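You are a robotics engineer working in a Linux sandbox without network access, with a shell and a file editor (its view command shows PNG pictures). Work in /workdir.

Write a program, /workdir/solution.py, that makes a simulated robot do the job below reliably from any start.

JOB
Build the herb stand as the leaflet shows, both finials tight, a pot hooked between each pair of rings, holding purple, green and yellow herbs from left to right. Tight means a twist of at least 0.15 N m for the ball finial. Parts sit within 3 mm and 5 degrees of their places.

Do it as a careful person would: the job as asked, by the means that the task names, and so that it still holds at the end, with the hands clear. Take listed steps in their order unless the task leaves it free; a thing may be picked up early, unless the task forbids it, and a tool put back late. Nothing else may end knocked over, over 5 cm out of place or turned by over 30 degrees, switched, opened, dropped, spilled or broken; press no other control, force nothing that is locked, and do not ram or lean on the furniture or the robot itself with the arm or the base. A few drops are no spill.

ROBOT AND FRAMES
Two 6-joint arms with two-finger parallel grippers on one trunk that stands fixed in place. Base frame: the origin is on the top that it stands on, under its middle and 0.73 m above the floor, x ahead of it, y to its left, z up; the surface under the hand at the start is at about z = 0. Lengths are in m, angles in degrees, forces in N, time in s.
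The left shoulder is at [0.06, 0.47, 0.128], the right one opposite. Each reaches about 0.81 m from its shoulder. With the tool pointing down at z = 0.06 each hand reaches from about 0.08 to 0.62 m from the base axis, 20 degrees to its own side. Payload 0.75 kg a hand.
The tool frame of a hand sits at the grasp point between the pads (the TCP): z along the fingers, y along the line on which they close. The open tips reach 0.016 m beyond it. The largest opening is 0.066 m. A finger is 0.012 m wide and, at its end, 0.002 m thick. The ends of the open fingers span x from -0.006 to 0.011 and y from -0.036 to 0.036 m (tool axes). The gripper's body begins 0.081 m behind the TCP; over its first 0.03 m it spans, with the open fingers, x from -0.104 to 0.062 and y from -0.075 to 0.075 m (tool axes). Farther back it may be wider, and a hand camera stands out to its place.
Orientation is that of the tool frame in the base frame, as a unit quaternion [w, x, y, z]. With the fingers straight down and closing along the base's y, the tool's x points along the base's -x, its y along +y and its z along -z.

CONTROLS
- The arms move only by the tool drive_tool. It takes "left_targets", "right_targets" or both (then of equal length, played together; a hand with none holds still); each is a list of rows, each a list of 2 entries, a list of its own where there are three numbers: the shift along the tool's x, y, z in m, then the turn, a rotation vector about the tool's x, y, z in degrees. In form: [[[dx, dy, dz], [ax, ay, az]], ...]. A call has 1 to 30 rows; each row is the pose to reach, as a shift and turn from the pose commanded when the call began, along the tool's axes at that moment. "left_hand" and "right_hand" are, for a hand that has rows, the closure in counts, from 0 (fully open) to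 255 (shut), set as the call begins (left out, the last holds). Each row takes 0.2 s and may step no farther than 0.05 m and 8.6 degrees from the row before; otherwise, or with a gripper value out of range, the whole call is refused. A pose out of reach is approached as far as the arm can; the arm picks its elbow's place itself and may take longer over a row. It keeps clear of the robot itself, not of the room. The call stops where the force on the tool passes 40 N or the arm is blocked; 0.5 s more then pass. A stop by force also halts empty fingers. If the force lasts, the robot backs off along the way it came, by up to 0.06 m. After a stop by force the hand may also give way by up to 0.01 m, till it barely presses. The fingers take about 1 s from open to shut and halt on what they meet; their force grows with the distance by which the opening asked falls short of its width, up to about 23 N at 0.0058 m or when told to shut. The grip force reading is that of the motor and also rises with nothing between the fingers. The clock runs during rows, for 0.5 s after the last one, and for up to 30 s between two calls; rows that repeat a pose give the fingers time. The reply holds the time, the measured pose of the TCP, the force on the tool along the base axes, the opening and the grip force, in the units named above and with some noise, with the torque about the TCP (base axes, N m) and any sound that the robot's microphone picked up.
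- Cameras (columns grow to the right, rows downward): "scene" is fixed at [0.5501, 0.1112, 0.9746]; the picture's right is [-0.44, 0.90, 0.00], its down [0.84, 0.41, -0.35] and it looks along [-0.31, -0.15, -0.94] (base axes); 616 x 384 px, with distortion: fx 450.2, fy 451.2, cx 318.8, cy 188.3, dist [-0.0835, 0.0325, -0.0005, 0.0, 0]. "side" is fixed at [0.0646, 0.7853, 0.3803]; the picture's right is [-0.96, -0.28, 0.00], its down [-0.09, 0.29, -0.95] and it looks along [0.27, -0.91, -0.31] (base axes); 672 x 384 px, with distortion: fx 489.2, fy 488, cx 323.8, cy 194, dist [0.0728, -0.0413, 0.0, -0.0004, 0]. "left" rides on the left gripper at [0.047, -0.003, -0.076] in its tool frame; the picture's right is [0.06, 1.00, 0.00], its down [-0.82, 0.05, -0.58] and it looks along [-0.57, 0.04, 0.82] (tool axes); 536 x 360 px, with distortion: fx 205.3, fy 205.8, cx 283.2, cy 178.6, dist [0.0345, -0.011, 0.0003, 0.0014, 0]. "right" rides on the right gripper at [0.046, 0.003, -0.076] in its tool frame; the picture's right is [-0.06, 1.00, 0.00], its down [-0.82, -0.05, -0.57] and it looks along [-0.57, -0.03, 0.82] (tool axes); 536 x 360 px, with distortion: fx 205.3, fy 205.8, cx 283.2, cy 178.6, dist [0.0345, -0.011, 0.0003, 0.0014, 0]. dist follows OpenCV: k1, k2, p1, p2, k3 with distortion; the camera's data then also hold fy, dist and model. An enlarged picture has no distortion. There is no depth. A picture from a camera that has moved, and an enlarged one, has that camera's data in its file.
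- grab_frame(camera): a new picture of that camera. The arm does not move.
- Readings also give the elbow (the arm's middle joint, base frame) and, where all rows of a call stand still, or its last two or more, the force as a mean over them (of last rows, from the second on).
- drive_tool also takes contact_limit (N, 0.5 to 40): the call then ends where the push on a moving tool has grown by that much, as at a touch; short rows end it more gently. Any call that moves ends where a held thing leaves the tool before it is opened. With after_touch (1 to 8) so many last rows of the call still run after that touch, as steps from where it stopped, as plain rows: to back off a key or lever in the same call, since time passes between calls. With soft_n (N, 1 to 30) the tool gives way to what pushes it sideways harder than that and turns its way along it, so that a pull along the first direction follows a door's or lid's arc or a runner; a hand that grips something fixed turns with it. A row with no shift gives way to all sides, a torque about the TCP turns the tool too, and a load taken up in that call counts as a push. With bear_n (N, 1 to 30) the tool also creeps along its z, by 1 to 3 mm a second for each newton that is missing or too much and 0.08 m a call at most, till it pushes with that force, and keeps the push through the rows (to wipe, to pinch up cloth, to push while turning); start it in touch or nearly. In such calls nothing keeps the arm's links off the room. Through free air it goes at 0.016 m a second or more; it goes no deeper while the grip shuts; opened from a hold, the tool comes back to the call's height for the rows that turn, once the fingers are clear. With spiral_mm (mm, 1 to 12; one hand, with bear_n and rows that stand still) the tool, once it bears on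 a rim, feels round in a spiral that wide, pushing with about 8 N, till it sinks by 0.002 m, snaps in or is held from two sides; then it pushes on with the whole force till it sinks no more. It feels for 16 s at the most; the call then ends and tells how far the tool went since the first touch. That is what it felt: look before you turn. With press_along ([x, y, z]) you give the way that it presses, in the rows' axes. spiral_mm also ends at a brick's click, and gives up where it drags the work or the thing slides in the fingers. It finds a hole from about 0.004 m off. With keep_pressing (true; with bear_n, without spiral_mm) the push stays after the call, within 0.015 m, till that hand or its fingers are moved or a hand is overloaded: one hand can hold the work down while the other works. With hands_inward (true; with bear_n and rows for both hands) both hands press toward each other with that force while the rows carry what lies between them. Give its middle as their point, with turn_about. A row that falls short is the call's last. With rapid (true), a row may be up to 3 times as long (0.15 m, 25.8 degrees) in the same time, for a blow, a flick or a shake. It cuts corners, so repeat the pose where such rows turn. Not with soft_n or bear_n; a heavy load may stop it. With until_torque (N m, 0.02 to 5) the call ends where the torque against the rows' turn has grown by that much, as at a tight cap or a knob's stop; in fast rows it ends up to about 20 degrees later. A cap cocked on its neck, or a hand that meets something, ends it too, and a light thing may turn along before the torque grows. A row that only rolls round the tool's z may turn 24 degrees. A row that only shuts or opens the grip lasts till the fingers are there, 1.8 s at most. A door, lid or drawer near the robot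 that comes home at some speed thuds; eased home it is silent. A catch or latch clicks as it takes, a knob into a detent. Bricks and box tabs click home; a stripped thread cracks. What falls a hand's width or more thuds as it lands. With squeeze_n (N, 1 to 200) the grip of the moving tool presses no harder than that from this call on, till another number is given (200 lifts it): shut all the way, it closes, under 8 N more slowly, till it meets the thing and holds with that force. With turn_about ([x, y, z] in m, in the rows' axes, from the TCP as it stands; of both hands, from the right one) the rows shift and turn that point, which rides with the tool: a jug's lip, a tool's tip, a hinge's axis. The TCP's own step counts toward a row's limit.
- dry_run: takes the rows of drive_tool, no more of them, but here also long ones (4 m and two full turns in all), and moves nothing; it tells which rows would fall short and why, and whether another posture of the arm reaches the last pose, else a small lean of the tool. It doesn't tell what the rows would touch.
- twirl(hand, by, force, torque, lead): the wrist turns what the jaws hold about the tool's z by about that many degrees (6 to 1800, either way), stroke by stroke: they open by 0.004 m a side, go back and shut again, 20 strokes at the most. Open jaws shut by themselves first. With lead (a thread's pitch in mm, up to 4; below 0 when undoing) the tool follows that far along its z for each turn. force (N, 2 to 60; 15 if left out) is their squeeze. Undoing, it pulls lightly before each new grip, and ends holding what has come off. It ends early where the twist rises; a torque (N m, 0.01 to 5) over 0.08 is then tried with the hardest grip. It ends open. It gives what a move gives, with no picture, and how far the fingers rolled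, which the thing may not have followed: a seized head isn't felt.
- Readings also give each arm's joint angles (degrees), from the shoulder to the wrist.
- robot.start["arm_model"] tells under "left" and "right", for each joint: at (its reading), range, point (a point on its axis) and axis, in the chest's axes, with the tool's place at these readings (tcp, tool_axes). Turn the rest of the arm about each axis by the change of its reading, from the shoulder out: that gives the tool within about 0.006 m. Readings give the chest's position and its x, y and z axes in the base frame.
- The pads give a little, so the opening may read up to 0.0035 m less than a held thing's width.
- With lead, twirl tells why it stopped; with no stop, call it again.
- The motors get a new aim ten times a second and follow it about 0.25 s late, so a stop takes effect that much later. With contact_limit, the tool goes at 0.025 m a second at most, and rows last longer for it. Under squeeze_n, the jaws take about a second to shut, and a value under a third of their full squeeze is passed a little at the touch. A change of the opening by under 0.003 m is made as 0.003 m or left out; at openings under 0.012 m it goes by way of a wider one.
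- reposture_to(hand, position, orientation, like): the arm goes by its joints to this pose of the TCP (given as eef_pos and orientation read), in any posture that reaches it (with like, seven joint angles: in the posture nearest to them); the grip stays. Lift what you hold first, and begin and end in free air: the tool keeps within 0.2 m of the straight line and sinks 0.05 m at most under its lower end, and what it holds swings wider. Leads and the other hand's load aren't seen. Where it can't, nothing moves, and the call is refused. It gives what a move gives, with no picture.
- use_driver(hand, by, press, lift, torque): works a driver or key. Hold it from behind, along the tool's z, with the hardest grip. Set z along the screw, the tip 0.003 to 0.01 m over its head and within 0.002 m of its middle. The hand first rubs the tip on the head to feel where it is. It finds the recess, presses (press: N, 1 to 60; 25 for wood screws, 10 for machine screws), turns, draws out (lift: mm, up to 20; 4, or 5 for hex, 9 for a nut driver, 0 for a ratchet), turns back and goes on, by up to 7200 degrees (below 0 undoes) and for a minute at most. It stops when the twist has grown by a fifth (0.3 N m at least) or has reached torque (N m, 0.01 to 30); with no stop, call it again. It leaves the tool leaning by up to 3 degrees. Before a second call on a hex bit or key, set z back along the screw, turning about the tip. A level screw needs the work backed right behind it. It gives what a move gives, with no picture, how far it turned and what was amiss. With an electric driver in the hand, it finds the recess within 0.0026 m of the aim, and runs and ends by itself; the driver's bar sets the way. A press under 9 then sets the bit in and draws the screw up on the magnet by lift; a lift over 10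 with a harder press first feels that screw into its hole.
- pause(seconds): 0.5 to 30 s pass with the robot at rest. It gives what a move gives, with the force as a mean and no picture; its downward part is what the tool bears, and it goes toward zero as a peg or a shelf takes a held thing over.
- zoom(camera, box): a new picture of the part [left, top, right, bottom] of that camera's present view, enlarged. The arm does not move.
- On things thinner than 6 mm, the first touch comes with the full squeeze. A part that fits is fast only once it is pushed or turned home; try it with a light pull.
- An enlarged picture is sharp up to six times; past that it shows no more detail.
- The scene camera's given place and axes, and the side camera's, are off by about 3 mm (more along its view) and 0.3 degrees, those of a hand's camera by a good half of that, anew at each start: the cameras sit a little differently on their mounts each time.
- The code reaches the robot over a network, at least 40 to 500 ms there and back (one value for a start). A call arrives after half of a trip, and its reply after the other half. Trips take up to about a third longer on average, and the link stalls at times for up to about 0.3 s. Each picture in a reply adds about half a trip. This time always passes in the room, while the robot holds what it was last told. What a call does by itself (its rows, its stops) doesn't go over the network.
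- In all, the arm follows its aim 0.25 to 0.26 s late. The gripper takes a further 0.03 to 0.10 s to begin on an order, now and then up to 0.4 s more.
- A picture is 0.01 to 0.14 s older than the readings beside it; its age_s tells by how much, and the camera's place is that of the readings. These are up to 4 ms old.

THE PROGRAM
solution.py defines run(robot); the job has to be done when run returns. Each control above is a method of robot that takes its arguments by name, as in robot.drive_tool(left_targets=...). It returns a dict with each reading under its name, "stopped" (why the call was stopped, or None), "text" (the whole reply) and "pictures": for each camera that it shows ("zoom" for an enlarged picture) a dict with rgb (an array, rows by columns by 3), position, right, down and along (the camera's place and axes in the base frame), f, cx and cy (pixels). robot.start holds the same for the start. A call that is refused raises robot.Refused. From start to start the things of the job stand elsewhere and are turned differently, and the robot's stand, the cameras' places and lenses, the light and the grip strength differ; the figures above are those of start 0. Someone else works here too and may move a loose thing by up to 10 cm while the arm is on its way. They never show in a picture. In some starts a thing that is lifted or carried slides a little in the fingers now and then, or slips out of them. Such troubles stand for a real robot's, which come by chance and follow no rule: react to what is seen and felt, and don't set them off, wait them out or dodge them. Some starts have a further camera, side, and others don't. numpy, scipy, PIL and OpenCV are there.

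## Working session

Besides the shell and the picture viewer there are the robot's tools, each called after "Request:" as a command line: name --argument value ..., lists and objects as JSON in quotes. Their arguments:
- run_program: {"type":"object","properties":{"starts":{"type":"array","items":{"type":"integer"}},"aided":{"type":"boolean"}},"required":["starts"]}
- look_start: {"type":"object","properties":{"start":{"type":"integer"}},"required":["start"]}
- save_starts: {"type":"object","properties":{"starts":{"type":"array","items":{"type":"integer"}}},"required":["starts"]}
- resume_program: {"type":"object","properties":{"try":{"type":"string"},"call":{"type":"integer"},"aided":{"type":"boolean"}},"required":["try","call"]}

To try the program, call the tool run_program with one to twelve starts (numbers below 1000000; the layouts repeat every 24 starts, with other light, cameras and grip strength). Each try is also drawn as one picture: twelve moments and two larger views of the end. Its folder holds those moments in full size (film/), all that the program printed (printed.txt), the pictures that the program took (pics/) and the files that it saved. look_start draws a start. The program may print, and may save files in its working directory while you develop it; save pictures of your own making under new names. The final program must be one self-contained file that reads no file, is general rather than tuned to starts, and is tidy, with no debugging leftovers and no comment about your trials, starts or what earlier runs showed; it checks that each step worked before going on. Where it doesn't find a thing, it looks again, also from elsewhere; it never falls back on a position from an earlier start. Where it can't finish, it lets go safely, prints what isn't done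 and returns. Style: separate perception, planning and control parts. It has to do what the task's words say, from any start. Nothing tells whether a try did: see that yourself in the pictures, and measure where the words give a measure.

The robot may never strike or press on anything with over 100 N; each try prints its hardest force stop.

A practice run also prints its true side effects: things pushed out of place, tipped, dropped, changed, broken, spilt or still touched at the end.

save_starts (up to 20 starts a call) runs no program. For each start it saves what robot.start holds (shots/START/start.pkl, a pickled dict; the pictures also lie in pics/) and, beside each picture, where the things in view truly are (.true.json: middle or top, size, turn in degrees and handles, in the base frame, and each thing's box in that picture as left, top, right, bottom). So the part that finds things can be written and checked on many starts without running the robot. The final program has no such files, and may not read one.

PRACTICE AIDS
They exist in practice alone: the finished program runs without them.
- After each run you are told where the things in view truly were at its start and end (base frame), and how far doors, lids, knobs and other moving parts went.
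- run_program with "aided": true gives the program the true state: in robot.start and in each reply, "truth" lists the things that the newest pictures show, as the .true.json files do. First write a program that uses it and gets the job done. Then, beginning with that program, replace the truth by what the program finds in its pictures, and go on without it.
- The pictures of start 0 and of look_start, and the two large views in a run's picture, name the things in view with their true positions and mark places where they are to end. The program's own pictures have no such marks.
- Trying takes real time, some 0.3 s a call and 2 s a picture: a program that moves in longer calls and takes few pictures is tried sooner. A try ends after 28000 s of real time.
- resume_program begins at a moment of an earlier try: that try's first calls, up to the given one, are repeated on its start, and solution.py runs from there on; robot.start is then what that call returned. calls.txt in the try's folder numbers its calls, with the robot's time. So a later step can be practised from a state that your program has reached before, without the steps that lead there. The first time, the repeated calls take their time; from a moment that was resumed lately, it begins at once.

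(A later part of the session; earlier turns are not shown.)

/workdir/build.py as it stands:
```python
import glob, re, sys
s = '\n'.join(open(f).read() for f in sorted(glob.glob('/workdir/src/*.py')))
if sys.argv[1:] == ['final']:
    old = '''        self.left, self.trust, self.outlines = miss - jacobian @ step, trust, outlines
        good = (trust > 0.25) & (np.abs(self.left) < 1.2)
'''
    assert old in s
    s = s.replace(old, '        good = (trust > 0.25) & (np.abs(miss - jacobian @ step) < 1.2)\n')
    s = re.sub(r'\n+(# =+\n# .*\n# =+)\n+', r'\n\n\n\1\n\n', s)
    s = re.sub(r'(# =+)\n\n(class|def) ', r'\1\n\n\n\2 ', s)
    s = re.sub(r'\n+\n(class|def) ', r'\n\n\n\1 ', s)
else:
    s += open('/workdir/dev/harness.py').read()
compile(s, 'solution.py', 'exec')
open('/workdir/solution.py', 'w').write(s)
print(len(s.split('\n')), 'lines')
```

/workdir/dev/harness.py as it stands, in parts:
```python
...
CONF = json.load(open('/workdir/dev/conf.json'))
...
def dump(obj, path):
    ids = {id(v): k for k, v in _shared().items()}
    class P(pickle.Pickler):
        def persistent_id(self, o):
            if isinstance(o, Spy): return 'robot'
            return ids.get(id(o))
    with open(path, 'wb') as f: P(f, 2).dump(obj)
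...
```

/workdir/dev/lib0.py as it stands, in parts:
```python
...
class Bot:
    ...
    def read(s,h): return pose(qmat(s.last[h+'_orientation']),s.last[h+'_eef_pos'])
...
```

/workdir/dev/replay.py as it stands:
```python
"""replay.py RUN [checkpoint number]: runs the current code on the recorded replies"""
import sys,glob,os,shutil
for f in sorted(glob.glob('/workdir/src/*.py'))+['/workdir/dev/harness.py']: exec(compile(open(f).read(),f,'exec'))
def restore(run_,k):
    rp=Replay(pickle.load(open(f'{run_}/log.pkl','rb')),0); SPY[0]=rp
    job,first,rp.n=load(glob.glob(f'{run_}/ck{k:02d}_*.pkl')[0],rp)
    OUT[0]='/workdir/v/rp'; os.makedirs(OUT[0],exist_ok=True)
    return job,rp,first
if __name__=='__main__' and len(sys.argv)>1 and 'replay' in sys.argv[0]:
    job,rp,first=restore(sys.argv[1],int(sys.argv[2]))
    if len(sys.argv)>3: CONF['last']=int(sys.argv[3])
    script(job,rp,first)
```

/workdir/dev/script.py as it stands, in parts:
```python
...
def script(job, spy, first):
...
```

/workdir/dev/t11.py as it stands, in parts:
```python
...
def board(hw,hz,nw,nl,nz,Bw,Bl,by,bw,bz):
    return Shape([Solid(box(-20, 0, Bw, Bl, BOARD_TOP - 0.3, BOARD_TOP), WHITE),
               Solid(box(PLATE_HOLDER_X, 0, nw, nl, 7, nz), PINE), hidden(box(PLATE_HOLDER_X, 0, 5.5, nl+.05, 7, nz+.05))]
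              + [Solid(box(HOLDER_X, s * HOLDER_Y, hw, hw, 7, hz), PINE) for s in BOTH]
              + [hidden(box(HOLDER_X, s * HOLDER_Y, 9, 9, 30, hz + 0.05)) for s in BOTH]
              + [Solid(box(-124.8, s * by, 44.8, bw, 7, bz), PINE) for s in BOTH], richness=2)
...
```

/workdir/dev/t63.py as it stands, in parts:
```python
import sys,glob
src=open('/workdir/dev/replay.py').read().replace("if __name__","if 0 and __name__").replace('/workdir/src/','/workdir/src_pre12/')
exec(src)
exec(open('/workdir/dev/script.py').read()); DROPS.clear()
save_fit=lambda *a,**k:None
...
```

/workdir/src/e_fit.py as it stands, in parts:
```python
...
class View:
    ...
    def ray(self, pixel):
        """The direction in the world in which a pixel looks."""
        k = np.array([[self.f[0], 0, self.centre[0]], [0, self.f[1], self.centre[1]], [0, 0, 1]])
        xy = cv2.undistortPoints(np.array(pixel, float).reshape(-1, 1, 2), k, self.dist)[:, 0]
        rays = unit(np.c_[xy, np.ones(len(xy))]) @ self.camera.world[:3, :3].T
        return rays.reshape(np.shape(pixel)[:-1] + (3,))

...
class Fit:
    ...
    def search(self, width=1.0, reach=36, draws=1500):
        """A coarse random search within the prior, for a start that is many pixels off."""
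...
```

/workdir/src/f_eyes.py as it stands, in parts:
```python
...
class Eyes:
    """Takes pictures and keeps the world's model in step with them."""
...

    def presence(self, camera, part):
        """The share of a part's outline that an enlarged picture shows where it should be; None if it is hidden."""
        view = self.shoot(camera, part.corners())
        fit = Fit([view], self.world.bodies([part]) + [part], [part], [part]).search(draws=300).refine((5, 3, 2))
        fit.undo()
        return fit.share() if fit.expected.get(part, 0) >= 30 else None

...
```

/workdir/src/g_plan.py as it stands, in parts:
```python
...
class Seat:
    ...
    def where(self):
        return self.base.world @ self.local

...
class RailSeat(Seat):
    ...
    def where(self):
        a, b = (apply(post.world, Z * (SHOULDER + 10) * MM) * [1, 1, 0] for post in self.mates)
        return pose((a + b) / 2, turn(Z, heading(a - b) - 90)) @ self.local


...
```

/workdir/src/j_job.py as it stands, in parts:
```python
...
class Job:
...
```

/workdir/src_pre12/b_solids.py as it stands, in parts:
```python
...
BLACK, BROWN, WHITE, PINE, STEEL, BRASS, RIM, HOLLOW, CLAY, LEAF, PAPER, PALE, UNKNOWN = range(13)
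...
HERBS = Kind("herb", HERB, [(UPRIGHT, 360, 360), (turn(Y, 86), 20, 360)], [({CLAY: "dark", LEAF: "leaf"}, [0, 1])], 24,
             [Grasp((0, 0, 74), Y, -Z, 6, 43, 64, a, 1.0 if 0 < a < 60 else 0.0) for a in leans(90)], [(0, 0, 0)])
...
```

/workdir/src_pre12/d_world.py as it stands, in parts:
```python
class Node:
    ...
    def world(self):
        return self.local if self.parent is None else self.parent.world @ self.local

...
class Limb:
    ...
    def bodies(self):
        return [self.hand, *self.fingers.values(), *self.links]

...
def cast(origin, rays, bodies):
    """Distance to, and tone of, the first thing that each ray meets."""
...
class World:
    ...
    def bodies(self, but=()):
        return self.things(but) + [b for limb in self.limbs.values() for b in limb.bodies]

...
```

```bash
cd /workdir; python3 - <<'E'
s=open('/workdir/src/f_eyes.py').read()
import re
for n in ('bloom','has_hues','patch','hue_on','shares'):
    m=re.search(r'\ndef '+n+r'\(.*?(?=\n\n\n)',s,re.S)
    if m: print(m.group(0))
print(re.findall(r'\ndef (\w+)',s))
E
grep -n "HERBS = " -A4 src/b_solids.py
cat > dev/t65.py <<'E'
"""collect herb views"""
import sys,glob
run=sys.argv[1]
src=open('/workdir/dev/replay.py').read().replace("if __name__","if 0 and __name__")
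if run.startswith('036'): src=src.replace('/workdir/src/','/workdir/src_pre12/')
else: src=src.replace('/workdir/src/','/workdir/src_037/')
exec(src)
exec(open('/workdir/dev/script.py').read()); DROPS.clear()
save_fit=lambda *a,**k:None
data=[]; VIEWS=[]
_shoot=Eyes.shoot
def shoot(s,camera,around=None):
    v=_shoot(s,camera,around); v.name=camera; v.zoomed=around is not None; VIEWS.append(v); del VIEWS[:-8]
    if around is None: s.__dict__.setdefault('lastwhole',{})[camera]=v
    return v
Eyes.shoot=shoot
def label(w,part):
    T=rp.truth if getattr(rp,'truth',None) else rp.start['truth']
    T={t['name']:t for t in (T.values() if isinstance(T,dict) else T)}
    off=w.board.world[:3,3]-np.array([t for t in rp.start['truth'] if 'foot' in t['name']][0]['centre'])*[1,1,0]
    c=[(np.linalg.norm(part.middle-off-t['centre']),n.split()[0]) for n,t in T.items() if 'bunch' in n]
    d,n=min(c,default=(1,'none')); return n if d<0.02 else 'none'
def grab(eyes,view,part,why):
    w=eyes.world; cols,rows=view.size.astype(int)
    grid=np.stack(np.meshgrid(np.arange(0,cols,2),np.arange(0,rows,2)),-1); rays=view.ray(grid).reshape(-1,3); eye=view.camera.world[:3,3]
    d0,t0=cast(eye,rays,w.bodies([part])); d1,t1=cast(eye,rays,[part])
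    mine=np.where(d1<d0,t1,-1).reshape(grid.shape[:2]).astype(np.int8)
    if (mine==LEAF).sum()<15: return
    data.append(dict(run=run,n=rp.n,cam=view.name,zoom=view.zoomed,why=why,label=label(w,part),up=bool(part.upright),rgb=view.rgb.astype(np.uint8),mine=mine,behind=t0.reshape(grid.shape[:2]).astype(np.int8)))
_bloom=bloom
def bloom(view,maps,part):
    grab(job.eyes,view,part,'spot'); return _bloom(view,maps,part)
_p=Eyes.presence
def presence(s,cam,part):
    r=_p(s,cam,part)
    if part.kind is HERBS and r and r>0.45 and CONF['last'] in (1,11): grab(s,VIEWS[-1],part,'presence')
    return r
Eyes.presence=presence
_l=Eyes.look
def look(s,hands,focus=(),close_ups=()):
    r=_l(s,hands,focus,close_ups)
    for p in r:
        if p.kind is HERBS:
            for v in VIEWS[-len(hands)-len(close_ups):]: grab(s,v,p,'held' if p.grasp else 'look')
    return r
Eyes.look=look
sys.stdout=io.StringIO()
for ck in (0,11,12,13):
    if not glob.glob(f'runs/{run}/ck{ck:02d}_*'): continue
    job,rp,first=restore('runs/'+run,ck); CONF['last']=ck; CONF['cap']=1e9
    _sb=Job.stand_back; Job.stand_back=lambda s:None
    try: script(job,rp,first)
    except Exception as e: print(run,ck,'end',repr(e)[:80],rp.n,file=sys.stderr)
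os.makedirs('herbs',exist_ok=True); pickle.dump(data,open(f'herbs/{run}.pkl','wb')); print(run,len(data),file=sys.stderr)
E
cp -r src src_037; sed -n 1,22p dev/harness.py | cut -c1-200;  sed -n 28,60p dev/harness.py | cut -c1-200
```

```text
def bloom(view, maps, part):
    """The shares of purple and of yellow in a herb's foliage."""
    pixels = view.project(apply(part.world, lathe([(8, 90), (14, 80), (14, 70), (4, 96)]) * MM))[0]
    return {hue: float(view.sample(pixels, maps[hue]).mean()) for hue in ("purple", "yellow")}

def has_hues(view, maps, part):
    """Whether most of a part's silhouette shows the hues of its kind."""
    pixels = view.project(apply(part.world, part.kind.skin))[0]
    return np.max([view.sample(pixels, maps[hue]) for hues, _ in part.kind.looks for hue in hues.values()], axis=0).mean() > 0.55
['hue_maps', 'stencil', 'sweep', 'guess', 'tumbles', 'best_fit', 'on_its_side', 'recognise', 'has_hues', 'bloom', 'has_rings', 'lettered_side_up']
231:HERBS = Kind("herb", HERB, [(UPRIGHT, 360, 360), (turn(Y, 86), 20, 360)], [({CLAY: "dark", LEAF: "leaf"}, [0, 1])], 24,
232-             [Grasp((0, 0, 74), Y, -Z, 6, 43, 64, a, 1.0 if 0 < a < 60 else 0.0) for a in leans(90)], [(0, 0, 0)])
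233-RAILS = (SQUARE_RAILS, ROUND_RAILS)

# ---------------- dev harness (never in the final file) ----------------
import pickle, sys, os, time, glob, traceback, json, io
np.set_printoptions(linewidth=200, suppress=True, precision=2)
CONF = json.load(open('/workdir/dev/conf.json'))
_SHARED = {}; T0 = time.time()
def _shared():
    if not _SHARED:
        for n, v in list(globals().items()):
            if isinstance(v, (Shape, Kind)): _SHARED[n] = v
            if isinstance(v, Kind):
                for i, g in enumerate(v.grasps): _SHARED[f'{n}.g{i}'] = g
        for s in BOTH: _SHARED[f'FINGER{s}'] = FINGERS[s]
        for n, v in list(globals().items()):
            if isinstance(v, type) and v.__module__ == Node.__module__: _SHARED['class ' + n] = v
    return _SHARED
def dump(obj, path):
    ids = {id(v): k for k, v in _shared().items()}
    class P(pickle.Pickler):
        def persistent_id(self, o):
            if isinstance(o, Spy): return 'robot'
            return ids.get(id(o))
Part.unseen = False; Scout.not_found = {}
class Spy:
    def __init__(s, robot):
        s.r, s.start, s.n, s.log, s.truth, s.t = robot, robot.start, 0, [], robot.start.get('truth'), robot.start.get('t', 0)
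        s.Refused = robot.Refused; s.real = {}
    def __getattr__(s, name):
        def call(**kw):
            assert time.time() - T0 < CONF.get('cap', 1e9), 'time cap'
            t0 = time.time(); r = getattr(s.r, name)(**kw); s.n += 1; s.real[name] = s.real.get(name, 0) + time.time() - t0
            s.t = r.get('t', s.t); s.truth = r.get('truth') or s.truth
            rec = dict(r)
            if r.get('pictures'):
                rec['pictures'] = {c: dict(p, rgb=cv2.imencode('.png', np.asarray(p['rgb']), [cv2.IMWRITE_PNG_COMPRESSION, 1])[1]) for c, p in r['pictures'].items()}
            s.log.append((s.n, name, kw, rec))
            if r.get('stopped') or name not in ('drive_tool', 'zoom', 'grab_frame') or 'sound' in r.get('text', ''):
                txt = ' | '.join(l for l in r.get('text', '').split('\n') if not l.startswith(('left_', 'right_', 'chest', 't:', 'left joints', 'right joints')))
                print(f'   [{s.n}] {name}: {txt[:420]}')
            return r
        return call
class Replay(Spy):
    def __init__(s, log, n):
        s.all = {e[0]: e for e in log}; s.n = n; s.Refused = KeyError; s.t = 0; s.truth = None; s.real = {}
    def __getattr__(s, name):
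        def call(**kw):
            s.n += 1; _, was, _, r = s.all[s.n]
            assert was == name, f'replay diverged at {s.n}: {was} vs {name}'
            r = dict(r); s.truth = r.get('truth') or s.truth
            if r.get('pictures'): r['pictures'] = {c: dict(p, rgb=cv2.imdecode(p['rgb'], 1)) for c, p in r['pictures'].items()}
            return r
        return call
def overlay(fit, k=0, scale=1.0):
    v = fit.views[k]; im = cv2.resize((255 * (v.rgb / 255) ** .7).astype(np.uint8), None, fx=scale, fy=scale, interpolation=cv2.INTER_CUBIC); n = 0
    for o in getattr(fit, 'outlines', []):
```

```bash
cd /workdir && ls && wc -l src/*.py && cat dev/t65.py && cat build.sh
```

```text
build.py
build.sh
dev
ed.py
final_1.py
m.png
mont.py
pics
runs
shots
solution.py
src
src_037
src_c10
src_c4
src_c5
src_c6
src_c7
src_c8
src_c9
src_f1
src_old
src_pre12
start0
v
   109 src/a_basics.py
   233 src/b_solids.py
    72 src/c_kin.py
   267 src/d_world.py
   295 src/e_fit.py
   391 src/f_eyes.py
   396 src/g_plan.py
   211 src/h_ctrl.py
   129 src/i_job.py
   525 src/j_job.py
  2628 total
"""collect herb views"""
import sys,glob
run=sys.argv[1]
src=open('/workdir/dev/replay.py').read().replace("if __name__","if 0 and __name__")
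if run.startswith('036'): src=src.replace('/workdir/src/','/workdir/src_pre12/')
else: src=src.replace('/workdir/src/','/workdir/src_037/')
exec(src)
exec(open('/workdir/dev/script.py').read()); DROPS.clear()
save_fit=lambda *a,**k:None
data=[]; VIEWS=[]
_shoot=Eyes.shoot
def shoot(s,camera,around=None):
    v=_shoot(s,camera,around); v.name=camera; v.zoomed=around is not None; VIEWS.append(v); del VIEWS[:-8]
    if around is None: s.__dict__.setdefault('lastwhole',{})[camera]=v
    return v
Eyes.shoot=shoot
def label(w,part):
    T=rp.truth if getattr(rp,'truth',None) else rp.start['truth']
    T={t['name']:t for t in (T.values() if isinstance(T,dict) else T)}
    off=w.board.world[:3,3]-np.array([t for t in rp.start['truth'] if 'foot' in t['name']][0]['centre'])*[1,1,0]
    c=[(np.linalg.norm(part.middle-off-t['centre']),n.split()[0]) for n,t in T.items() if 'bunch' in n]
    d,n=min(c,default=(1,'none')); return n if d<0.02 else 'none'
def grab(eyes,view,part,why):
    w=eyes.world; cols,rows=view.size.astype(int)
    grid=np.stack(np.meshgrid(np.arange(0,cols,2),np.arange(0,rows,2)),-1); rays=view.ray(grid).reshape(-1,3); eye=view.camera.world[:3,3]
    d0,t0=cast(eye,rays,w.bodies([part])); d1,t1=cast(eye,rays,[part])
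    mine=np.where(d1<d0,t1,-1).reshape(grid.shape[:2]).astype(np.int8)
    if (mine==LEAF).sum()<15: return
    data.append(dict(run=run,n=rp.n,cam=view.name,zoom=view.zoomed,why=why,label=label(w,part),up=bool(part.upright),rgb=view.rgb.astype(np.uint8),mine=mine,behind=t0.reshape(grid.shape[:2]).astype(np.int8)))
_bloom=bloom
def bloom(view,maps,part):
    grab(job.eyes,view,part,'spot'); return _bloom(view,maps,part)
_p=Eyes.presence
def presence(s,cam,part):
    r=_p(s,cam,part)
    if part.kind is HERBS and r and r>0.45 and CONF['last'] in (1,11): grab(s,VIEWS[-1],part,'presence')
    return r
Eyes.presence=presence
_l=Eyes.look
def look(s,hands,focus=(),close_ups=()):
    r=_l(s,hands,focus,close_ups)
    for p in r:
        if p.kind is HERBS:
            for v in VIEWS[-len(hands)-len(close_ups):]: grab(s,v,p,'held' if p.grasp else 'look')
    return r
Eyes.look=look
sys.stdout=io.StringIO()
for ck in (0,11,12,13):
    if not glob.glob(f'runs/{run}/ck{ck:02d}_*'): continue
    job,rp,first=restore('runs/'+run,ck); CONF['last']=ck; CONF['cap']=1e9
    _sb=Job.stand_back; Job.stand_back=lambda s:None
    try: script(job,rp,first)
    except Exception as e: print(run,ck,'end',repr(e)[:80],rp.n,file=sys.stderr)
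os.makedirs('herbs',exist_ok=True); pickle.dump(data,open(f'herbs/{run}.pkl','wb')); print(run,len(data),file=sys.stderr)
#!/bin/bash
cd /workdir; python3 build.py "$@"
```

```bash
cd /workdir && cat src/f_eyes.py
```

```text
def hue_maps(view, bodies):
    """How well each pixel goes with each hue, leaving out what known things cover."""
    columns, rows = view.size.astype(int)
    grid = np.stack(np.meshgrid(np.arange(1, columns, 3), np.arange(1, rows, 3)), -1)
    depth, tone = cast(view.camera.world[:3, 3], view.ray(grid).reshape(-1, 3), bodies)
    tone, coarse = tone.reshape(grid.shape[:2]), view.sample(grid)
    paper = coarse[tone == WHITE] if np.sum(tone == WHITE) > 60 else coarse.reshape(-1, 3)
    paper = paper[paper.min(1) >= np.percentile(paper.min(1), 50 if np.sum(tone == WHITE) > 60 else 90)]
    colour = (view.smooth + 4) / (np.median(paper, 0) + 4).astype(np.float32)
    r, g, b = np.moveaxis(np.log(colour), -1, 0)
    light = colour.max(-1)

    def above(value, low, high):
        return np.clip((value - low) / (high - low), 0, 1)

    maps = {"purple": above(b - g, 0.15, 0.35), "yellow": above(g - b, 0.6, 0.8) * above(g - r, -0.3, -0.2) * above(light, 0.4, 0.6),
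            "green": above(g - r, 0.0, 0.15) * above(g - b, 0.15, 0.35), "dark": above(light, 0.6, 0.42),
            "brown": above(r - g, 0.15, 0.25) * above(light, 0.25, 0.35) * above(light, 1.0, 0.85), "brass": above(r - b, 0.5, 0.8),
            "grey": above(np.abs(r - b), 0.3, 0.2) * above(light, 0.85, 0.55) * above(light, 0.1, 0.2)}
    grain = 2 * int(np.clip(0.004 * view.f[0] / np.median(np.append(depth[np.isfinite(depth)], 1)) + 0.5, 1, 20)) + 1
    uneven = cv2.morphologyEx(g, cv2.MORPH_GRADIENT, cv2.getStructuringElement(cv2.MORPH_ELLIPSE, (grain, grain)))
    maps["shiny"] = above(np.abs(r - b), 0.3, 0.2) * above(light, 0.22, 0.4) * above(uneven, 0.08, 0.2)
    maps["leaf"] = np.maximum.reduce([maps["purple"], maps["yellow"], maps["green"]])
    maps["leaf"] = np.maximum(cv2.dilate(maps["leaf"], np.ones((2, 2), np.uint8)), 0.4 * maps["dark"])
    bare = np.isin(tone, (WHITE, PINE, BROWN)).astype(np.uint8)
    bare = cv2.resize(bare, None, fx=3, fy=3, interpolation=cv2.INTER_NEAREST)
    bare = np.pad(bare, ((0, 2), (0, 2)), "edge")[:rows, :columns]
    return {hue: (image * bare).astype(np.float32) for hue, image in maps.items()}


def stencil(view, kind, hues, placed):
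    """Masks of a kind's hues and of a halo round them, and where its middle lies in them."""
    pixels, depth = view.project(apply(placed, np.vstack([kind.shape.points, kind.shape.middle])))
    halo = max(2, int(round(0.005 * view.f[0] / depth[-1])))
    corner = np.round(pixels[-1] - pixels.min(0)).astype(int) + halo + 1
    pixels = pixels - pixels[-1] + corner
    label = np.zeros(np.ceil(pixels.max(0)[::-1]).astype(int) + halo + 2, np.uint8)
    first = np.cumsum([0] + [len(s.points) for s in kind.shape.solids])
    for k in np.argsort([-depth[a:b].mean() for a, b in zip(first, first[1:])]):
        hull = cv2.convexHull(np.round(pixels[first[k]:first[k + 1]] * 8).astype(np.int32))
        cv2.fillConvexPoly(label, hull, int(kind.shape.tones[k]) + 1, shift=3)
    masks = {hue: np.isin(label, [t + 1 for t, h in hues.items() if h == hue]) for hue in set(hues.values())}
    inner = np.logical_or.reduce(list(masks.values()))
    ring = (cv2.dilate(inner.astype(np.uint8), np.ones((2 * halo + 1,) * 2, np.uint8)) > 0) & ~inner
    return masks, ring, corner


def sweep(view, kind, look, maps, world, near, radius):
    """Poses, best first, at which a kind's silhouette covers its hues and is ringed by others; those at one spot share a rank."""
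    eye, found, (hues, rests) = view.camera.world[:3, 3], [], look
    tile, pad = int(min(view.f[0] * 0.16, view.size[0] / 2)), int(view.size.max())
    maps = {hue: np.pad(maps[hue], (pad, pad + tile)) for hue in set(hues.values())}
    any_hue = np.maximum.reduce(list(maps.values()))

    def land(pixel, rest):
        ray, height = view.ray(pixel), apply(rest, kind.shape.middle)[2]
        spot = eye + ray * (height - eye[2]) / min(ray[2], -1e-3)
        return eye + ray * (height + world.floor(spot, kind) - eye[2]) / min(ray[2], -1e-3)

    def put(rest, yaw, spot):
        turned = pose(rotation=turn(Z, yaw)) @ rest
        return shifted(turned, spot - apply(turned, kind.shape.middle))

    for left, top in itertools.product(range(0, int(view.size[0]), tile), range(0, int(view.size[1]), tile)):
        if any_hue[pad + top:pad + top + tile, pad + left:pad + left + tile].sum() < 8:
            continue
        for rest, headings in ((kind.rests[k], kind.headings[k]) for k in rests):
            spot = land((left + tile / 2, top + tile / 2), rest)
            away = np.linalg.norm(spot - eye)
            if np.linalg.norm((spot - near)[:2]) > radius + 0.15 * away or spot[2] > eye[2] - 0.2 * away or away < 0.1:
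                continue
            for yaw in headings:
                masks, ring, corner = stencil(view, kind, hues, put(rest, yaw, spot))
                if max(ring.shape) > pad or not ring.any():
                    continue
                x, y = pad + left - corner[0], pad + top - corner[1]
                window = np.s_[y:y + tile + ring.shape[0] - 1, x:x + tile + ring.shape[1] - 1]
                total = sum(mask.sum() for mask in masks.values())
                score = sum(cv2.matchTemplate(maps[hue][window], np.float32(mask / total), cv2.TM_CCORR) for hue, mask in masks.items())
                score = score - 0.8 * cv2.matchTemplate(any_hue[window], np.float32(ring / ring.sum()), cv2.TM_CCORR)
                for _ in range(4):
                    _, best, _, at = cv2.minMaxLoc(score)
                    cv2.circle(score, at, min(ring.shape) // 2, 0, -1)
                    if best > 0.2:
                        found.append((best, rest, yaw, (left + at[0], top + at[1])))
    kept, ranks = [], itertools.count()
    for _, rest, yaw, pixel in sorted(found, key=lambda f: -f[0])[:600]:
        spot = land(pixel, rest)
        rivals = [k for k in kept if np.linalg.norm((k[2] - spot)[:2]) < 0.03]
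        if world.at_hand(spot) and np.linalg.norm((spot - near)[:2]) < radius and len(rivals) < 4:
            if not any(k[3] is rest and abs(wrap(k[4] - yaw)) < 25 for k in rivals):
                kept.append((rivals[0][0] if rivals else next(ranks), put(rest, yaw, spot), spot, rest, yaw))
    return [k[:2] for k in kept]


def guess(view, kind, maps, world, near, radius, most=None):
    """Likely poses of a kind, taken in turn from each of its looks."""
    ranked = [entry for look in kind.looks for entry in sweep(view, kind, look, maps, world, near, radius)[:most]]
    return [placed for _, placed in sorted(ranked, key=lambda entry: entry[0])]


def tumbles(view, maps, world, near):
    """Every way in which a fallen pot may lie on the shiny patch near a point."""
    pixel, depth = view.project(near)
    grid, eye = np.stack(np.meshgrid(*map(np.arange, view.size)), -1), view.camera.world[:3, 3]
    for _ in range(4):
        weight = maps["shiny"] * (np.linalg.norm(grid - pixel, axis=-1) < 0.04 * view.f[0] / depth)
        pixel = (np.sum(grid * weight[..., None], (0, 1)) + pixel) / (weight.sum() + 1)
    floor, ray = world.floor(near, POTS), view.ray(pixel)
    spot = eye + ray * (floor + 0.025 - eye[2]) / min(ray[2], -1e-3)
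    turned = [pose(Z * floor, turn(Z, yaw)) @ rest for rest in POTS.rests[1:] for yaw in range(0, 360, 15)]
    return [shifted(t, (spot - apply(t, POT.centres[0])) * [1, 1, 0]) for t in turned]


def best_fit(view, kind, guesses, bodies):
    """Fits a kind from each guessed pose; gives the best part and how well it fits, from 0 to 1."""
    best, best_merit, matched, expected = None, -np.inf, 0, 1
    for placed in guesses:
        part = Part(kind, placed)
        part.doubt_on_floor(4, 3 if kind in RAILS else 12, rocking=2)
        fit = Fit([view], bodies + [part], [part], [part]).search(draws=600).refine((5, 3, 2))
        if fit.expected.get(part, 0) >= 15 and fit.merit(part) > best_merit:
            best, best_merit, matched, expected = part, fit.merit(part), fit.matched[part], fit.expected[part]
    unhidden = 0 if best is None else len(Outline(view, [b for b in bodies if b.shape is TABLE] + [best], [best]).points)
    return best, matched / max(expected, 0.7 * unhidden)


def on_its_side(view, rail):
    """Whether a square rail's eyes are seen from above and yet show nothing lighter than its bar."""
    def brightness(y):
        patch = [(dx, y + dy, 0) for dx in (-3, 0, 3) for dy in (-3, 0, 3)]
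        return view.sample(view.project(apply(rail.world, np.array(patch) * MM))[0]).mean(-1).max()

    steep = angle_between(view.camera.world[:3, 3] - rail.middle, Z) < 35
    return steep and all(brightness(s * SOCKET_Y) < 1.3 * brightness(s * 110) for s in BOTH)


def recognise(view, kind, guesses, world):
    """The part that fits a view best, from guessed poses and then from the poses that look like the best of them."""
    part, share = best_fit(view, kind, guesses, world.bodies())
    if part is None or share < 0.25:
        return part, share
    if kind is SQUARE_RAILS and on_its_side(view, part):
        part.local = part.local @ pose(rotation=turn(Y, 90))
    others = [part.local @ likeness for likeness in kind.likenesses]
    if kind in RAILS or (kind in (POSTS, PLATES) and not part.upright):
        others = [world.lay(kind, other, view.camera.world[:3, 3]) for other in others or [part.local]]
    return best_fit(view, kind, [part.local] + others, world.bodies()) if others else (part, share)


def has_hues(view, maps, part):
    """Whether most of a part's silhouette shows the hues of its kind."""
    pixels = view.project(apply(part.world, part.kind.skin))[0]
    return np.max([view.sample(pixels, maps[hue]) for hues, _ in part.kind.looks for hue in hues.values()], axis=0).mean() > 0.55


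def bloom(view, maps, part):
    """The shares of purple and of yellow in a herb's foliage."""
    pixels = view.project(apply(part.world, lathe([(8, 90), (14, 80), (14, 70), (4, 96)]) * MM))[0]
    return {hue: float(view.sample(pixels, maps[hue]).mean()) for hue in ("purple", "yellow")}


def has_rings(view, maps, rail):
    """Whether brass shows on a rail's bar at most of the places where the round rail has its rings."""
    bands = np.array([lathe([(4.5, d) for d in np.arange(-4, 4.1, 0.5)], 1, (0, s * y, 0), 8) for s in BOTH for y in RINGS]) * MM
    brass = view.sample(view.project(apply(rail.world, bands))[0], maps["brass"])
    return np.sum(np.percentile(brass, 95, axis=1) > 0.5) >= 4


def lettered_side_up(view, plate):
    """The pose of a plate that lies flat, with its top toward the edge to which the lettering is nearer."""
    def brightness(placed):
        face = [(3 * np.sign(placed[2, 0]), y, z) for y in np.arange(-32, 32, 0.5) for z in range(21, 30, 2)]
        return view.sample(view.project(apply(placed, np.array(face) * MM))[0]).mean()

    return max((plate.world, plate.world @ pose(2 * PLATE.middle, turn(X, 180))), key=brightness)


class Eyes:
    """Takes pictures and keeps the world's model in step with them."""

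    SURE = 0.6

    def __init__(self, robot, world):
        self.robot, self.world, self.whole = robot, world, {}
        self.disproved, self.agreement = [], 0.0
        for name, picture in robot.start["pictures"].items():
            camera = world.limbs[name].camera if name in HANDS else Node(camera_pose(picture), spread(3.5, 0.35))
            self.whole[name] = View(picture, camera)

    def shoot(self, camera, around=None):
        """A new view from a camera, enlarged round some points if they are given."""
        whole = self.whole[camera]
        if around is None:
            picture = self.robot.grab_frame(camera=camera)["pictures"][camera]
        else:
            pixels = np.clip(whole.project(around)[0], 0, whole.size)
            size = whole.size * np.clip(np.max((np.ptp(pixels, axis=0) + 14) / whole.size), 1 / 6, 0.9)
            corner = np.clip((pixels.min(0) + pixels.max(0) - size) / 2, 0, whole.size - size)
            picture = self.robot.zoom(camera=camera, box=np.round(np.r_[corner, corner + size]).astype(int).tolist())["pictures"]["zoom"]
        if camera in HANDS:
            self.world.limbs[camera].note_camera(camera_pose(picture))
        return View(picture, whole.camera)

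    def faces(self, camera, point):
        """Whether a point lies well within a camera's picture."""
        pixel, depth = self.whole[camera].project(point)
        return depth > 0.03 and self.whole[camera].inside(pixel, 8)

    def find_mounts(self):
        """Finds where each hand's camera really sits, from the fingers in its first picture."""
        for hand, limb in self.world.limbs.items():
            fit = Fit([self.whole[hand]], list(limb.fingers.values()), [limb.camera]).search().refine()
            if fit.share() < 0.5:
                fit.undo()

    def find_board(self, camera):
        """Looks for the foot on its board, and makes the board the anchor."""
        world, view = self.world, self.shoot(camera)
        bodies = world.bodies()
        mover = world.limbs[camera].hand if camera in HANDS else view.camera
        best, best_share = None, self.SURE
        for placed in guess(view, FOOT_KIND, hue_maps(view, bodies), world, X * 0.3, 0.3, 4):
            flat = pose(placed[:3, 3] * [1, 1, 0], turn(Z, wrap(heading(placed[:3, 0]), 180)))
            board = Node(flat, spread((9, 9, 0), (0, 0, 3)), shape=BOARD)
            foot = Node(np.eye(4), spread((2, 2, 0), (0, 0, 0.5)), board, FOOT)
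            fit = Fit([view], bodies + [board, foot], [board, mover], [board, foot]).search().search(0.3).refine()
            if fit.share() > best_share:
                best, best_share = (board, foot, mover.local), fit.share()
            mover.local = fit.start[1]
        if best:
            world.anchor(*best[:2])
            if camera not in HANDS:
                mover.local, mover.cov = best[2], spread(1.0, 0.08)
        return best is not None

    def find_leaflet(self, views):
        world, best, best_merit = self.world, None, 20
        for x, y in itertools.product((0.24, 0.28), np.arange(-0.15, 0.16, 0.05)):
            leaflet = Node(world.board.world @ pose((x, y, 0)), spread((15, 25, 0), (0, 0.5, 3)), shape=LEAFLET)
            fit = Fit(views, world.bodies() + [leaflet], [leaflet], [leaflet]).search(draws=600).refine((5, 3, 2))
            if fit.merit(leaflet) > best_merit:
                best, best_merit = leaflet, fit.merit(leaflet)
        world.leaflet = best
        return best is not None

    def orient(self, views, mover):
        """Moves a hand or a fixed camera till the board and the foot lie right in its views."""
        world = self.world
        marks, start, rng = [world.board, world.foot], mover.local, np.random.default_rng(0)
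        best, best_matched, best_share = start, 0, 0.0
        for attempt in range(10):
            mover.local = start
            fit = Fit(views, world.bodies(), [mover], marks)
            mover.local = nudge(start, rng.multivariate_normal(np.zeros(6), mover.cov) * min(attempt, 1.5))
            fit.search(1.0 if attempt < 3 else 2.0).refine((6, 4, 3))
            if sum(fit.matched.values()) > best_matched:
                best, best_matched, best_share = mover.local, sum(fit.matched.values()), fit.share()
            if best_share > 0.72 or sum(fit.expected.values()) < 30:
                break
        found = best_share > 0.45 and best_matched >= 25
        mover.local = best if found else start
        return found

    def look(self, hands, focus=(), close_ups=()):
        """Looks with the hands' cameras, and enlarged round points with any camera.

        Corrects the hands, the cameras and the parts in focus, and gives the parts that were seen.
        The share of their outlines that was found is kept as the agreement.
        """
        world = self.world
        limbs = [world.limbs[hand] for hand in hands]
        views = [self.shoot(hand) for hand in hands] + [self.shoot(camera, points) for camera, points in close_ups]
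        cameras = list({self.whole[camera].camera for camera, _ in close_ups if camera not in HANDS})
        before = {node: node.local for node in [limb.hand for limb in limbs] + list(focus)}
        for limb, view in zip(limbs, views):
            self.orient([view], limb.hand)
        seen = []
        for part in focus:
            if self.follow(views, part, [limb.hand for limb in limbs]):
                seen.append(part)
            elif part.grasp is not None and self.find_in_hand(views, part):
                seen.append(part)
                before[part] = part.local
        free = [limb.hand for limb in limbs] + seen
        world.foot.cov = spread((0.3, 0.3, 0), (0, 0, 0.05))
        fit = Fit(views, world.bodies(), free + cameras + [world.foot], [world.board, world.foot] + seen)
        fit.start[:len(free)] = [before[node] for node in free]
        fit.refine((4, 3, 2))
        if cameras:
            fit.refine_aside(limbs[0].hand, [s * Y * 0.0025 for s in BOTH])
        self.agreement = fit.share(seen)
        for limb in limbs:
            limb.learn(limb.hand.local, fit.cov_of(limb.hand))
        for part in seen:
            part.cov = fit.cov_of(part)
        for camera in cameras:
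            camera.cov = fit.cov_of(camera) + spread(0.1, 0.005)
        return seen

    def follow(self, views, part, hands):
        """Fits a part near where it is thought to be, at last with the hands free too; leaves all as it was if it isn't there."""
        world = self.world
        for width, free, marks in ((1.0, [], []), (2.5, [], []), (1.0, hands, [world.board, world.foot])):
            fit = Fit(views, world.bodies(), [part, *free], [part, *marks]).search(width).refine((6, 4, 3))
            if fit.share([part]) > self.SURE and fit.matched[part] >= 12:
                return True
            fit.undo()
        return False

    def find_in_hand(self, views, part):
        """Fits a held part that may have slipped; leaves it as it was if no pose fits."""
        start, fitted = part.local, []
        for local in [start, *part.slips()]:
            part.local = local
            part.doubt_in_hand(3)
            fit = Fit(views, self.world.bodies(), [part], [part]).search(draws=500).refine((6, 4, 3))
            if fit.matched.get(part, 0) >= 12:
                fitted.append((fit.merit(part) - 2 * apart(start, part.local)[1] / 20, fit.share(), part.local))
        _, share, local = max(fitted, key=lambda entry: entry[0], default=(0, 0, start))
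        part.local = local if share > 0.5 else start
        part.doubt_in_hand(2)
        return share > 0.5

    def reconsider(self, camera, part):
        """Compares a part, in an enlarged picture, with the poses that look like its own, and takes the best."""
        view = self.shoot(camera, part.corners(0.03))
        best, _ = best_fit(view, part.kind, [part.world @ likeness for likeness in part.kind.likenesses], self.world.bodies([part]))
        if best is not None and apart(best.world, part.world)[1] > 10:
            part.put(best.world)

    def presence(self, camera, part):
        """The share of a part's outline that an enlarged picture shows where it should be; None if it is hidden."""
        view = self.shoot(camera, part.corners())
        fit = Fit([view], self.world.bodies([part]) + [part], [part], [part]).search(draws=300).refine((5, 3, 2))
        fit.undo()
        return fit.share() if fit.expected.get(part, 0) >= 30 else None

    def leans(self, camera, post):
        """Whether a post is seen to lean in its holder; it is given the lean that fits best."""
        view = self.shoot(camera, post.corners(0.025))
        post.doubt(post.world @ pose(Z * (HOLDER_TOP - BOARD_TOP) / 2 * MM), (1, 1, 0.3), (5, 5, 0))
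        fit = Fit([view], self.world.bodies() + [post], [post], [post]).search().refine()
        return fit.share() > self.SURE and fit.matched[post] >= 30

    def follow_foot(self, camera):
        """Finds the foot anew if it has been pushed over the board."""
        world, foot = self.world, self.world.foot
        view = self.shoot(camera, apply(foot.world, FOOT.points * 1.3))
        foot.cov = spread((4, 4, 0), (0, 0, 1.5))
        fit = Fit([view], world.bodies(), [foot, view.camera], [world.board, foot]).search().refine()
        found = foot.local
        fit.undo()
        distance, angle = apart(foot.local, found)
        if fit.share([foot]) > self.SURE and (distance > 0.002 or angle > 0.7):
            foot.local = found

    def doubted(self, camera, part):
        """Whether this camera has reported such a part there before, and a closer look did not bear it out."""
        return any(old.spotter == camera and old.kind is part.kind and np.linalg.norm(old.middle - part.middle) < 0.008
                   for old in self.disproved)

    def spot(self, camera, view, kind, count, near, radius):
        """Finds up to so many more parts of a kind in a view, each checked in an enlarged picture."""
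        world, tries = self.world, count + 4 + len(kind.looks)

        guesses = guess(view, kind, hue_maps(view, world.bodies()), world, near, radius)
        while guesses and count and tries:
            middle, tries = apply(guesses[0], kind.shape.middle), tries - 1
            here = [np.linalg.norm((apply(g, kind.shape.middle) - middle)[:2]) < 0.025 for g in guesses]
            rivals, guesses = list(itertools.compress(guesses, here))[:2], [g for g, h in zip(guesses, here) if not h]
            points = apply(rivals[0], kind.shape.points)
            close = self.shoot(camera, np.concatenate([points, middle + np.kron([[1], [-1]], np.eye(3)) * 0.05]))
            maps = hue_maps(close, world.bodies())
            rivals += guess(close, kind, maps, world, middle, 0.02 if kind in RAILS else 0.035, 3)
            part, share = recognise(close, kind, rivals, world)
            if kind is POTS and share < self.SURE:
                part, share = best_fit(close, kind, tumbles(close, maps, world, middle), world.bodies())
            if share < self.SURE - 0.1 * (kind in RAILS) or not has_hues(close, maps, part) or self.doubted(camera, part):
                continue
            if clearance(apply(part.world, kind.skin)[None], 0.0, world.things([world.table]))[0] < -0.0045:
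                continue
            if kind in RAILS and has_rings(close, maps, part) != (kind is ROUND_RAILS):
                continue
            if kind is PLATES:
                part.put(lettered_side_up(close, part))
            part.spotter, part.bloom = camera, bloom(close, maps, part) if kind is HERBS else None
            world.parts.append(part)
            count -= 1
            guesses = [g for g in guesses if clearance(apply(g, kind.shape.middle)[None], 0.0, [part]) > 0.012]
```

```bash
cd /workdir && cat src/i_job.py
```

```text
# ======================================================================================
# The job: finding the parts
# ======================================================================================

KIT = {ROUND_RAILS: 1, SQUARE_RAILS: 1, POTS: 3, HERBS: 3, POSTS: 2, PLATES: 1, FINIALS: 2}
HOLDERS = [(POSTS, (HOLDER_X, s * HOLDER_Y, BOARD_TOP)) for s in BOTH] + [(PLATES, (PLATE_HOLDER_X, 0, BOARD_TOP))]
COLOURS = ("purple", "green", "yellow")


class Scout:
    """Moves the arms out of the way or to good viewpoints, and has the eyes find what is missing."""

    def __init__(self, world, eyes, arms):
        self.world, self.eyes, self.arms = world, eyes, arms
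        self.not_found = {}

    def park(self, hand):
        arm, goal = self.arms[hand], pose((0.34, SIDE[hand] * 0.45, 0.3), pointing_down())
        if apart(arm.pose, goal)[0] > 0.04:
            arm.travel(goal, None if arm.limb.held else WIDEST)

    def park_both(self):
        """Parks the hands; one may have to wait till the other is out of its way."""
        with contextlib.suppress(NoWay):
            self.park("left")
        self.park("right")
        self.park("left")

    def watch(self, hand, points, but=()):
        """Brings a free hand to where it has a good view of some points; tells whether it got there."""
        for tool in self.arms[hand].planner.vantages(hand, points, but)[:5]:
            with contextlib.suppress(NoWay):
                self.arms[hand].travel(tool, WIDEST)
                return True
        return False

    def viewpoints(self):
        """Yields camera after camera: the fixed ones with the arms parked, then the hands' from over the table."""
        self.park_both()
        yield from (camera for camera in ("scene", "side", "scene") if camera in self.eyes.whole)
        for hand in HANDS:
            for x, y in ((0.24, 0.3), (0.36, 0.3), (0.33, 0.14), (0.2, 0.1)):
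                with contextlib.suppress(NoWay):
                    self.arms[hand].travel(pose((x, SIDE[hand] * y, 0.28), pointing_down(0, 15)))
                    if self.world.board is not None:
                        self.eyes.look([hand])
                    yield hand
            self.park(hand)

    def survey(self):
        world, eyes = self.world, self.eyes
        eyes.find_mounts()
        camera = next((camera for camera in self.viewpoints() if eyes.find_board(camera)), None)
        if camera is None:
            raise Trouble("the foot of the stand is not to be seen")
        eyes.find_leaflet([eyes.shoot(camera)])
        for hand in HANDS:
            for at, yaw in (((-0.08, 0.14, 0.23), 0), ((-0.03, 0.2, 0.24), -90)):
                with contextlib.suppress(NoWay):
                    self.arms[hand].travel(world.board.world @ pose(np.multiply(at, [1, SIDE[hand], 1]), pointing_down(SIDE[hand] * yaw)))
                    eyes.look([hand])
                    self.check_holders(hand)
            self.park(hand)
        self.search()

    def missing(self):
        return {kind: count - len(self.world.of_kind(kind)) for kind, count in KIT.items() if len(self.world.of_kind(kind)) < count}

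    def check_holders(self, camera, may_lean=False):
        """Looks whether missing parts stand in the board's holders. A post that has slipped back into one may lean."""
        world, eyes = self.world, self.eyes
        for kind, home in HOLDERS:
            part = Part(kind, world.board.world @ pose(np.array(home) * MM))
            part.spotter = camera
            known = any(np.linalg.norm(other.middle - part.middle) < 0.02 for other in world.of_kind(kind))
            if kind in self.missing() and not known and eyes.faces(camera, part.middle) and not eyes.doubted(camera, part):
                part.doubt_on_floor(0.6, 1.5)
                if (eyes.presence(camera, part) or 0) > 0.7 or (may_lean and kind is POSTS and eyes.leans(camera, part)):
                    world.parts.append(part)

    def search(self):
        """Looks for the parts of the kit whose places aren't known."""
        world = self.world
        for round_, camera in enumerate(self.viewpoints()):
            view = self.eyes.shoot(camera)
            if camera == "side":
                self.eyes.orient([view], view.camera)
            self.check_holders(camera, may_lean=camera != "scene")
            for kind, count in self.missing().items():
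                likely = kind in RAILS and round_ == 0
                near = apply(world.board.world, (-0.125 if likely else 0, 0, 0))
                self.eyes.spot(camera, view, kind, count, near, 0.15 if likely else 0.7)
            if not self.missing():
                break
        else:
            self.eyes.disproved.clear()
        self.not_found = self.missing()
        self.park_both()
        herbs = [herb for herb in world.of_kind(HERBS) if herb.colour is None]
        left = [colour for colour in COLOURS if colour not in [herb.colour for herb in world.of_kind(HERBS)]]
        names = max(itertools.permutations(left, len(herbs)), key=lambda order: sum(h.bloom.get(c, 0.1) for h, c in zip(herbs, order)))
        for herb, colour in zip(herbs, names):
            herb.colour = colour

    def review(self, seat):
        """With the arms parked, checks that the foot and the loose parts are still where they were, and looks for those that aren't.

        A post or plate that stands, and a part that is at its seat, show too little from above to be judged.
        """
        self.park_both()
        self.eyes.follow_foot("scene")
        for part in self.world.loose():
            if not seat.near(part) and not (part.kind in (POSTS, PLATES) and part.upright):
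                part.doubt_on_floor(2, 1 if part.kind in RAILS else 4, 2)
                share = self.eyes.presence("scene", part)
                if share is not None and share < 0.45:
                    self.world.parts.remove(part)
        if self.missing() and (seat.kind in self.missing() or self.missing() != self.not_found):
            self.search()

    def confirm(self, part):
        """Has the nearer hand take a close look at a part."""
        hand = "left" if part.middle[1] > 0 else "right"
        if self.watch(hand, part.corners(), [part]):
            part.doubt_on_floor(2.5, 1 if part.kind in RAILS else 4, 2)
            if part not in self.eyes.look([hand], [part], [(hand, part.corners())]):
                raise Lost(part, "is not where it seemed to be")
            self.park(hand)
```

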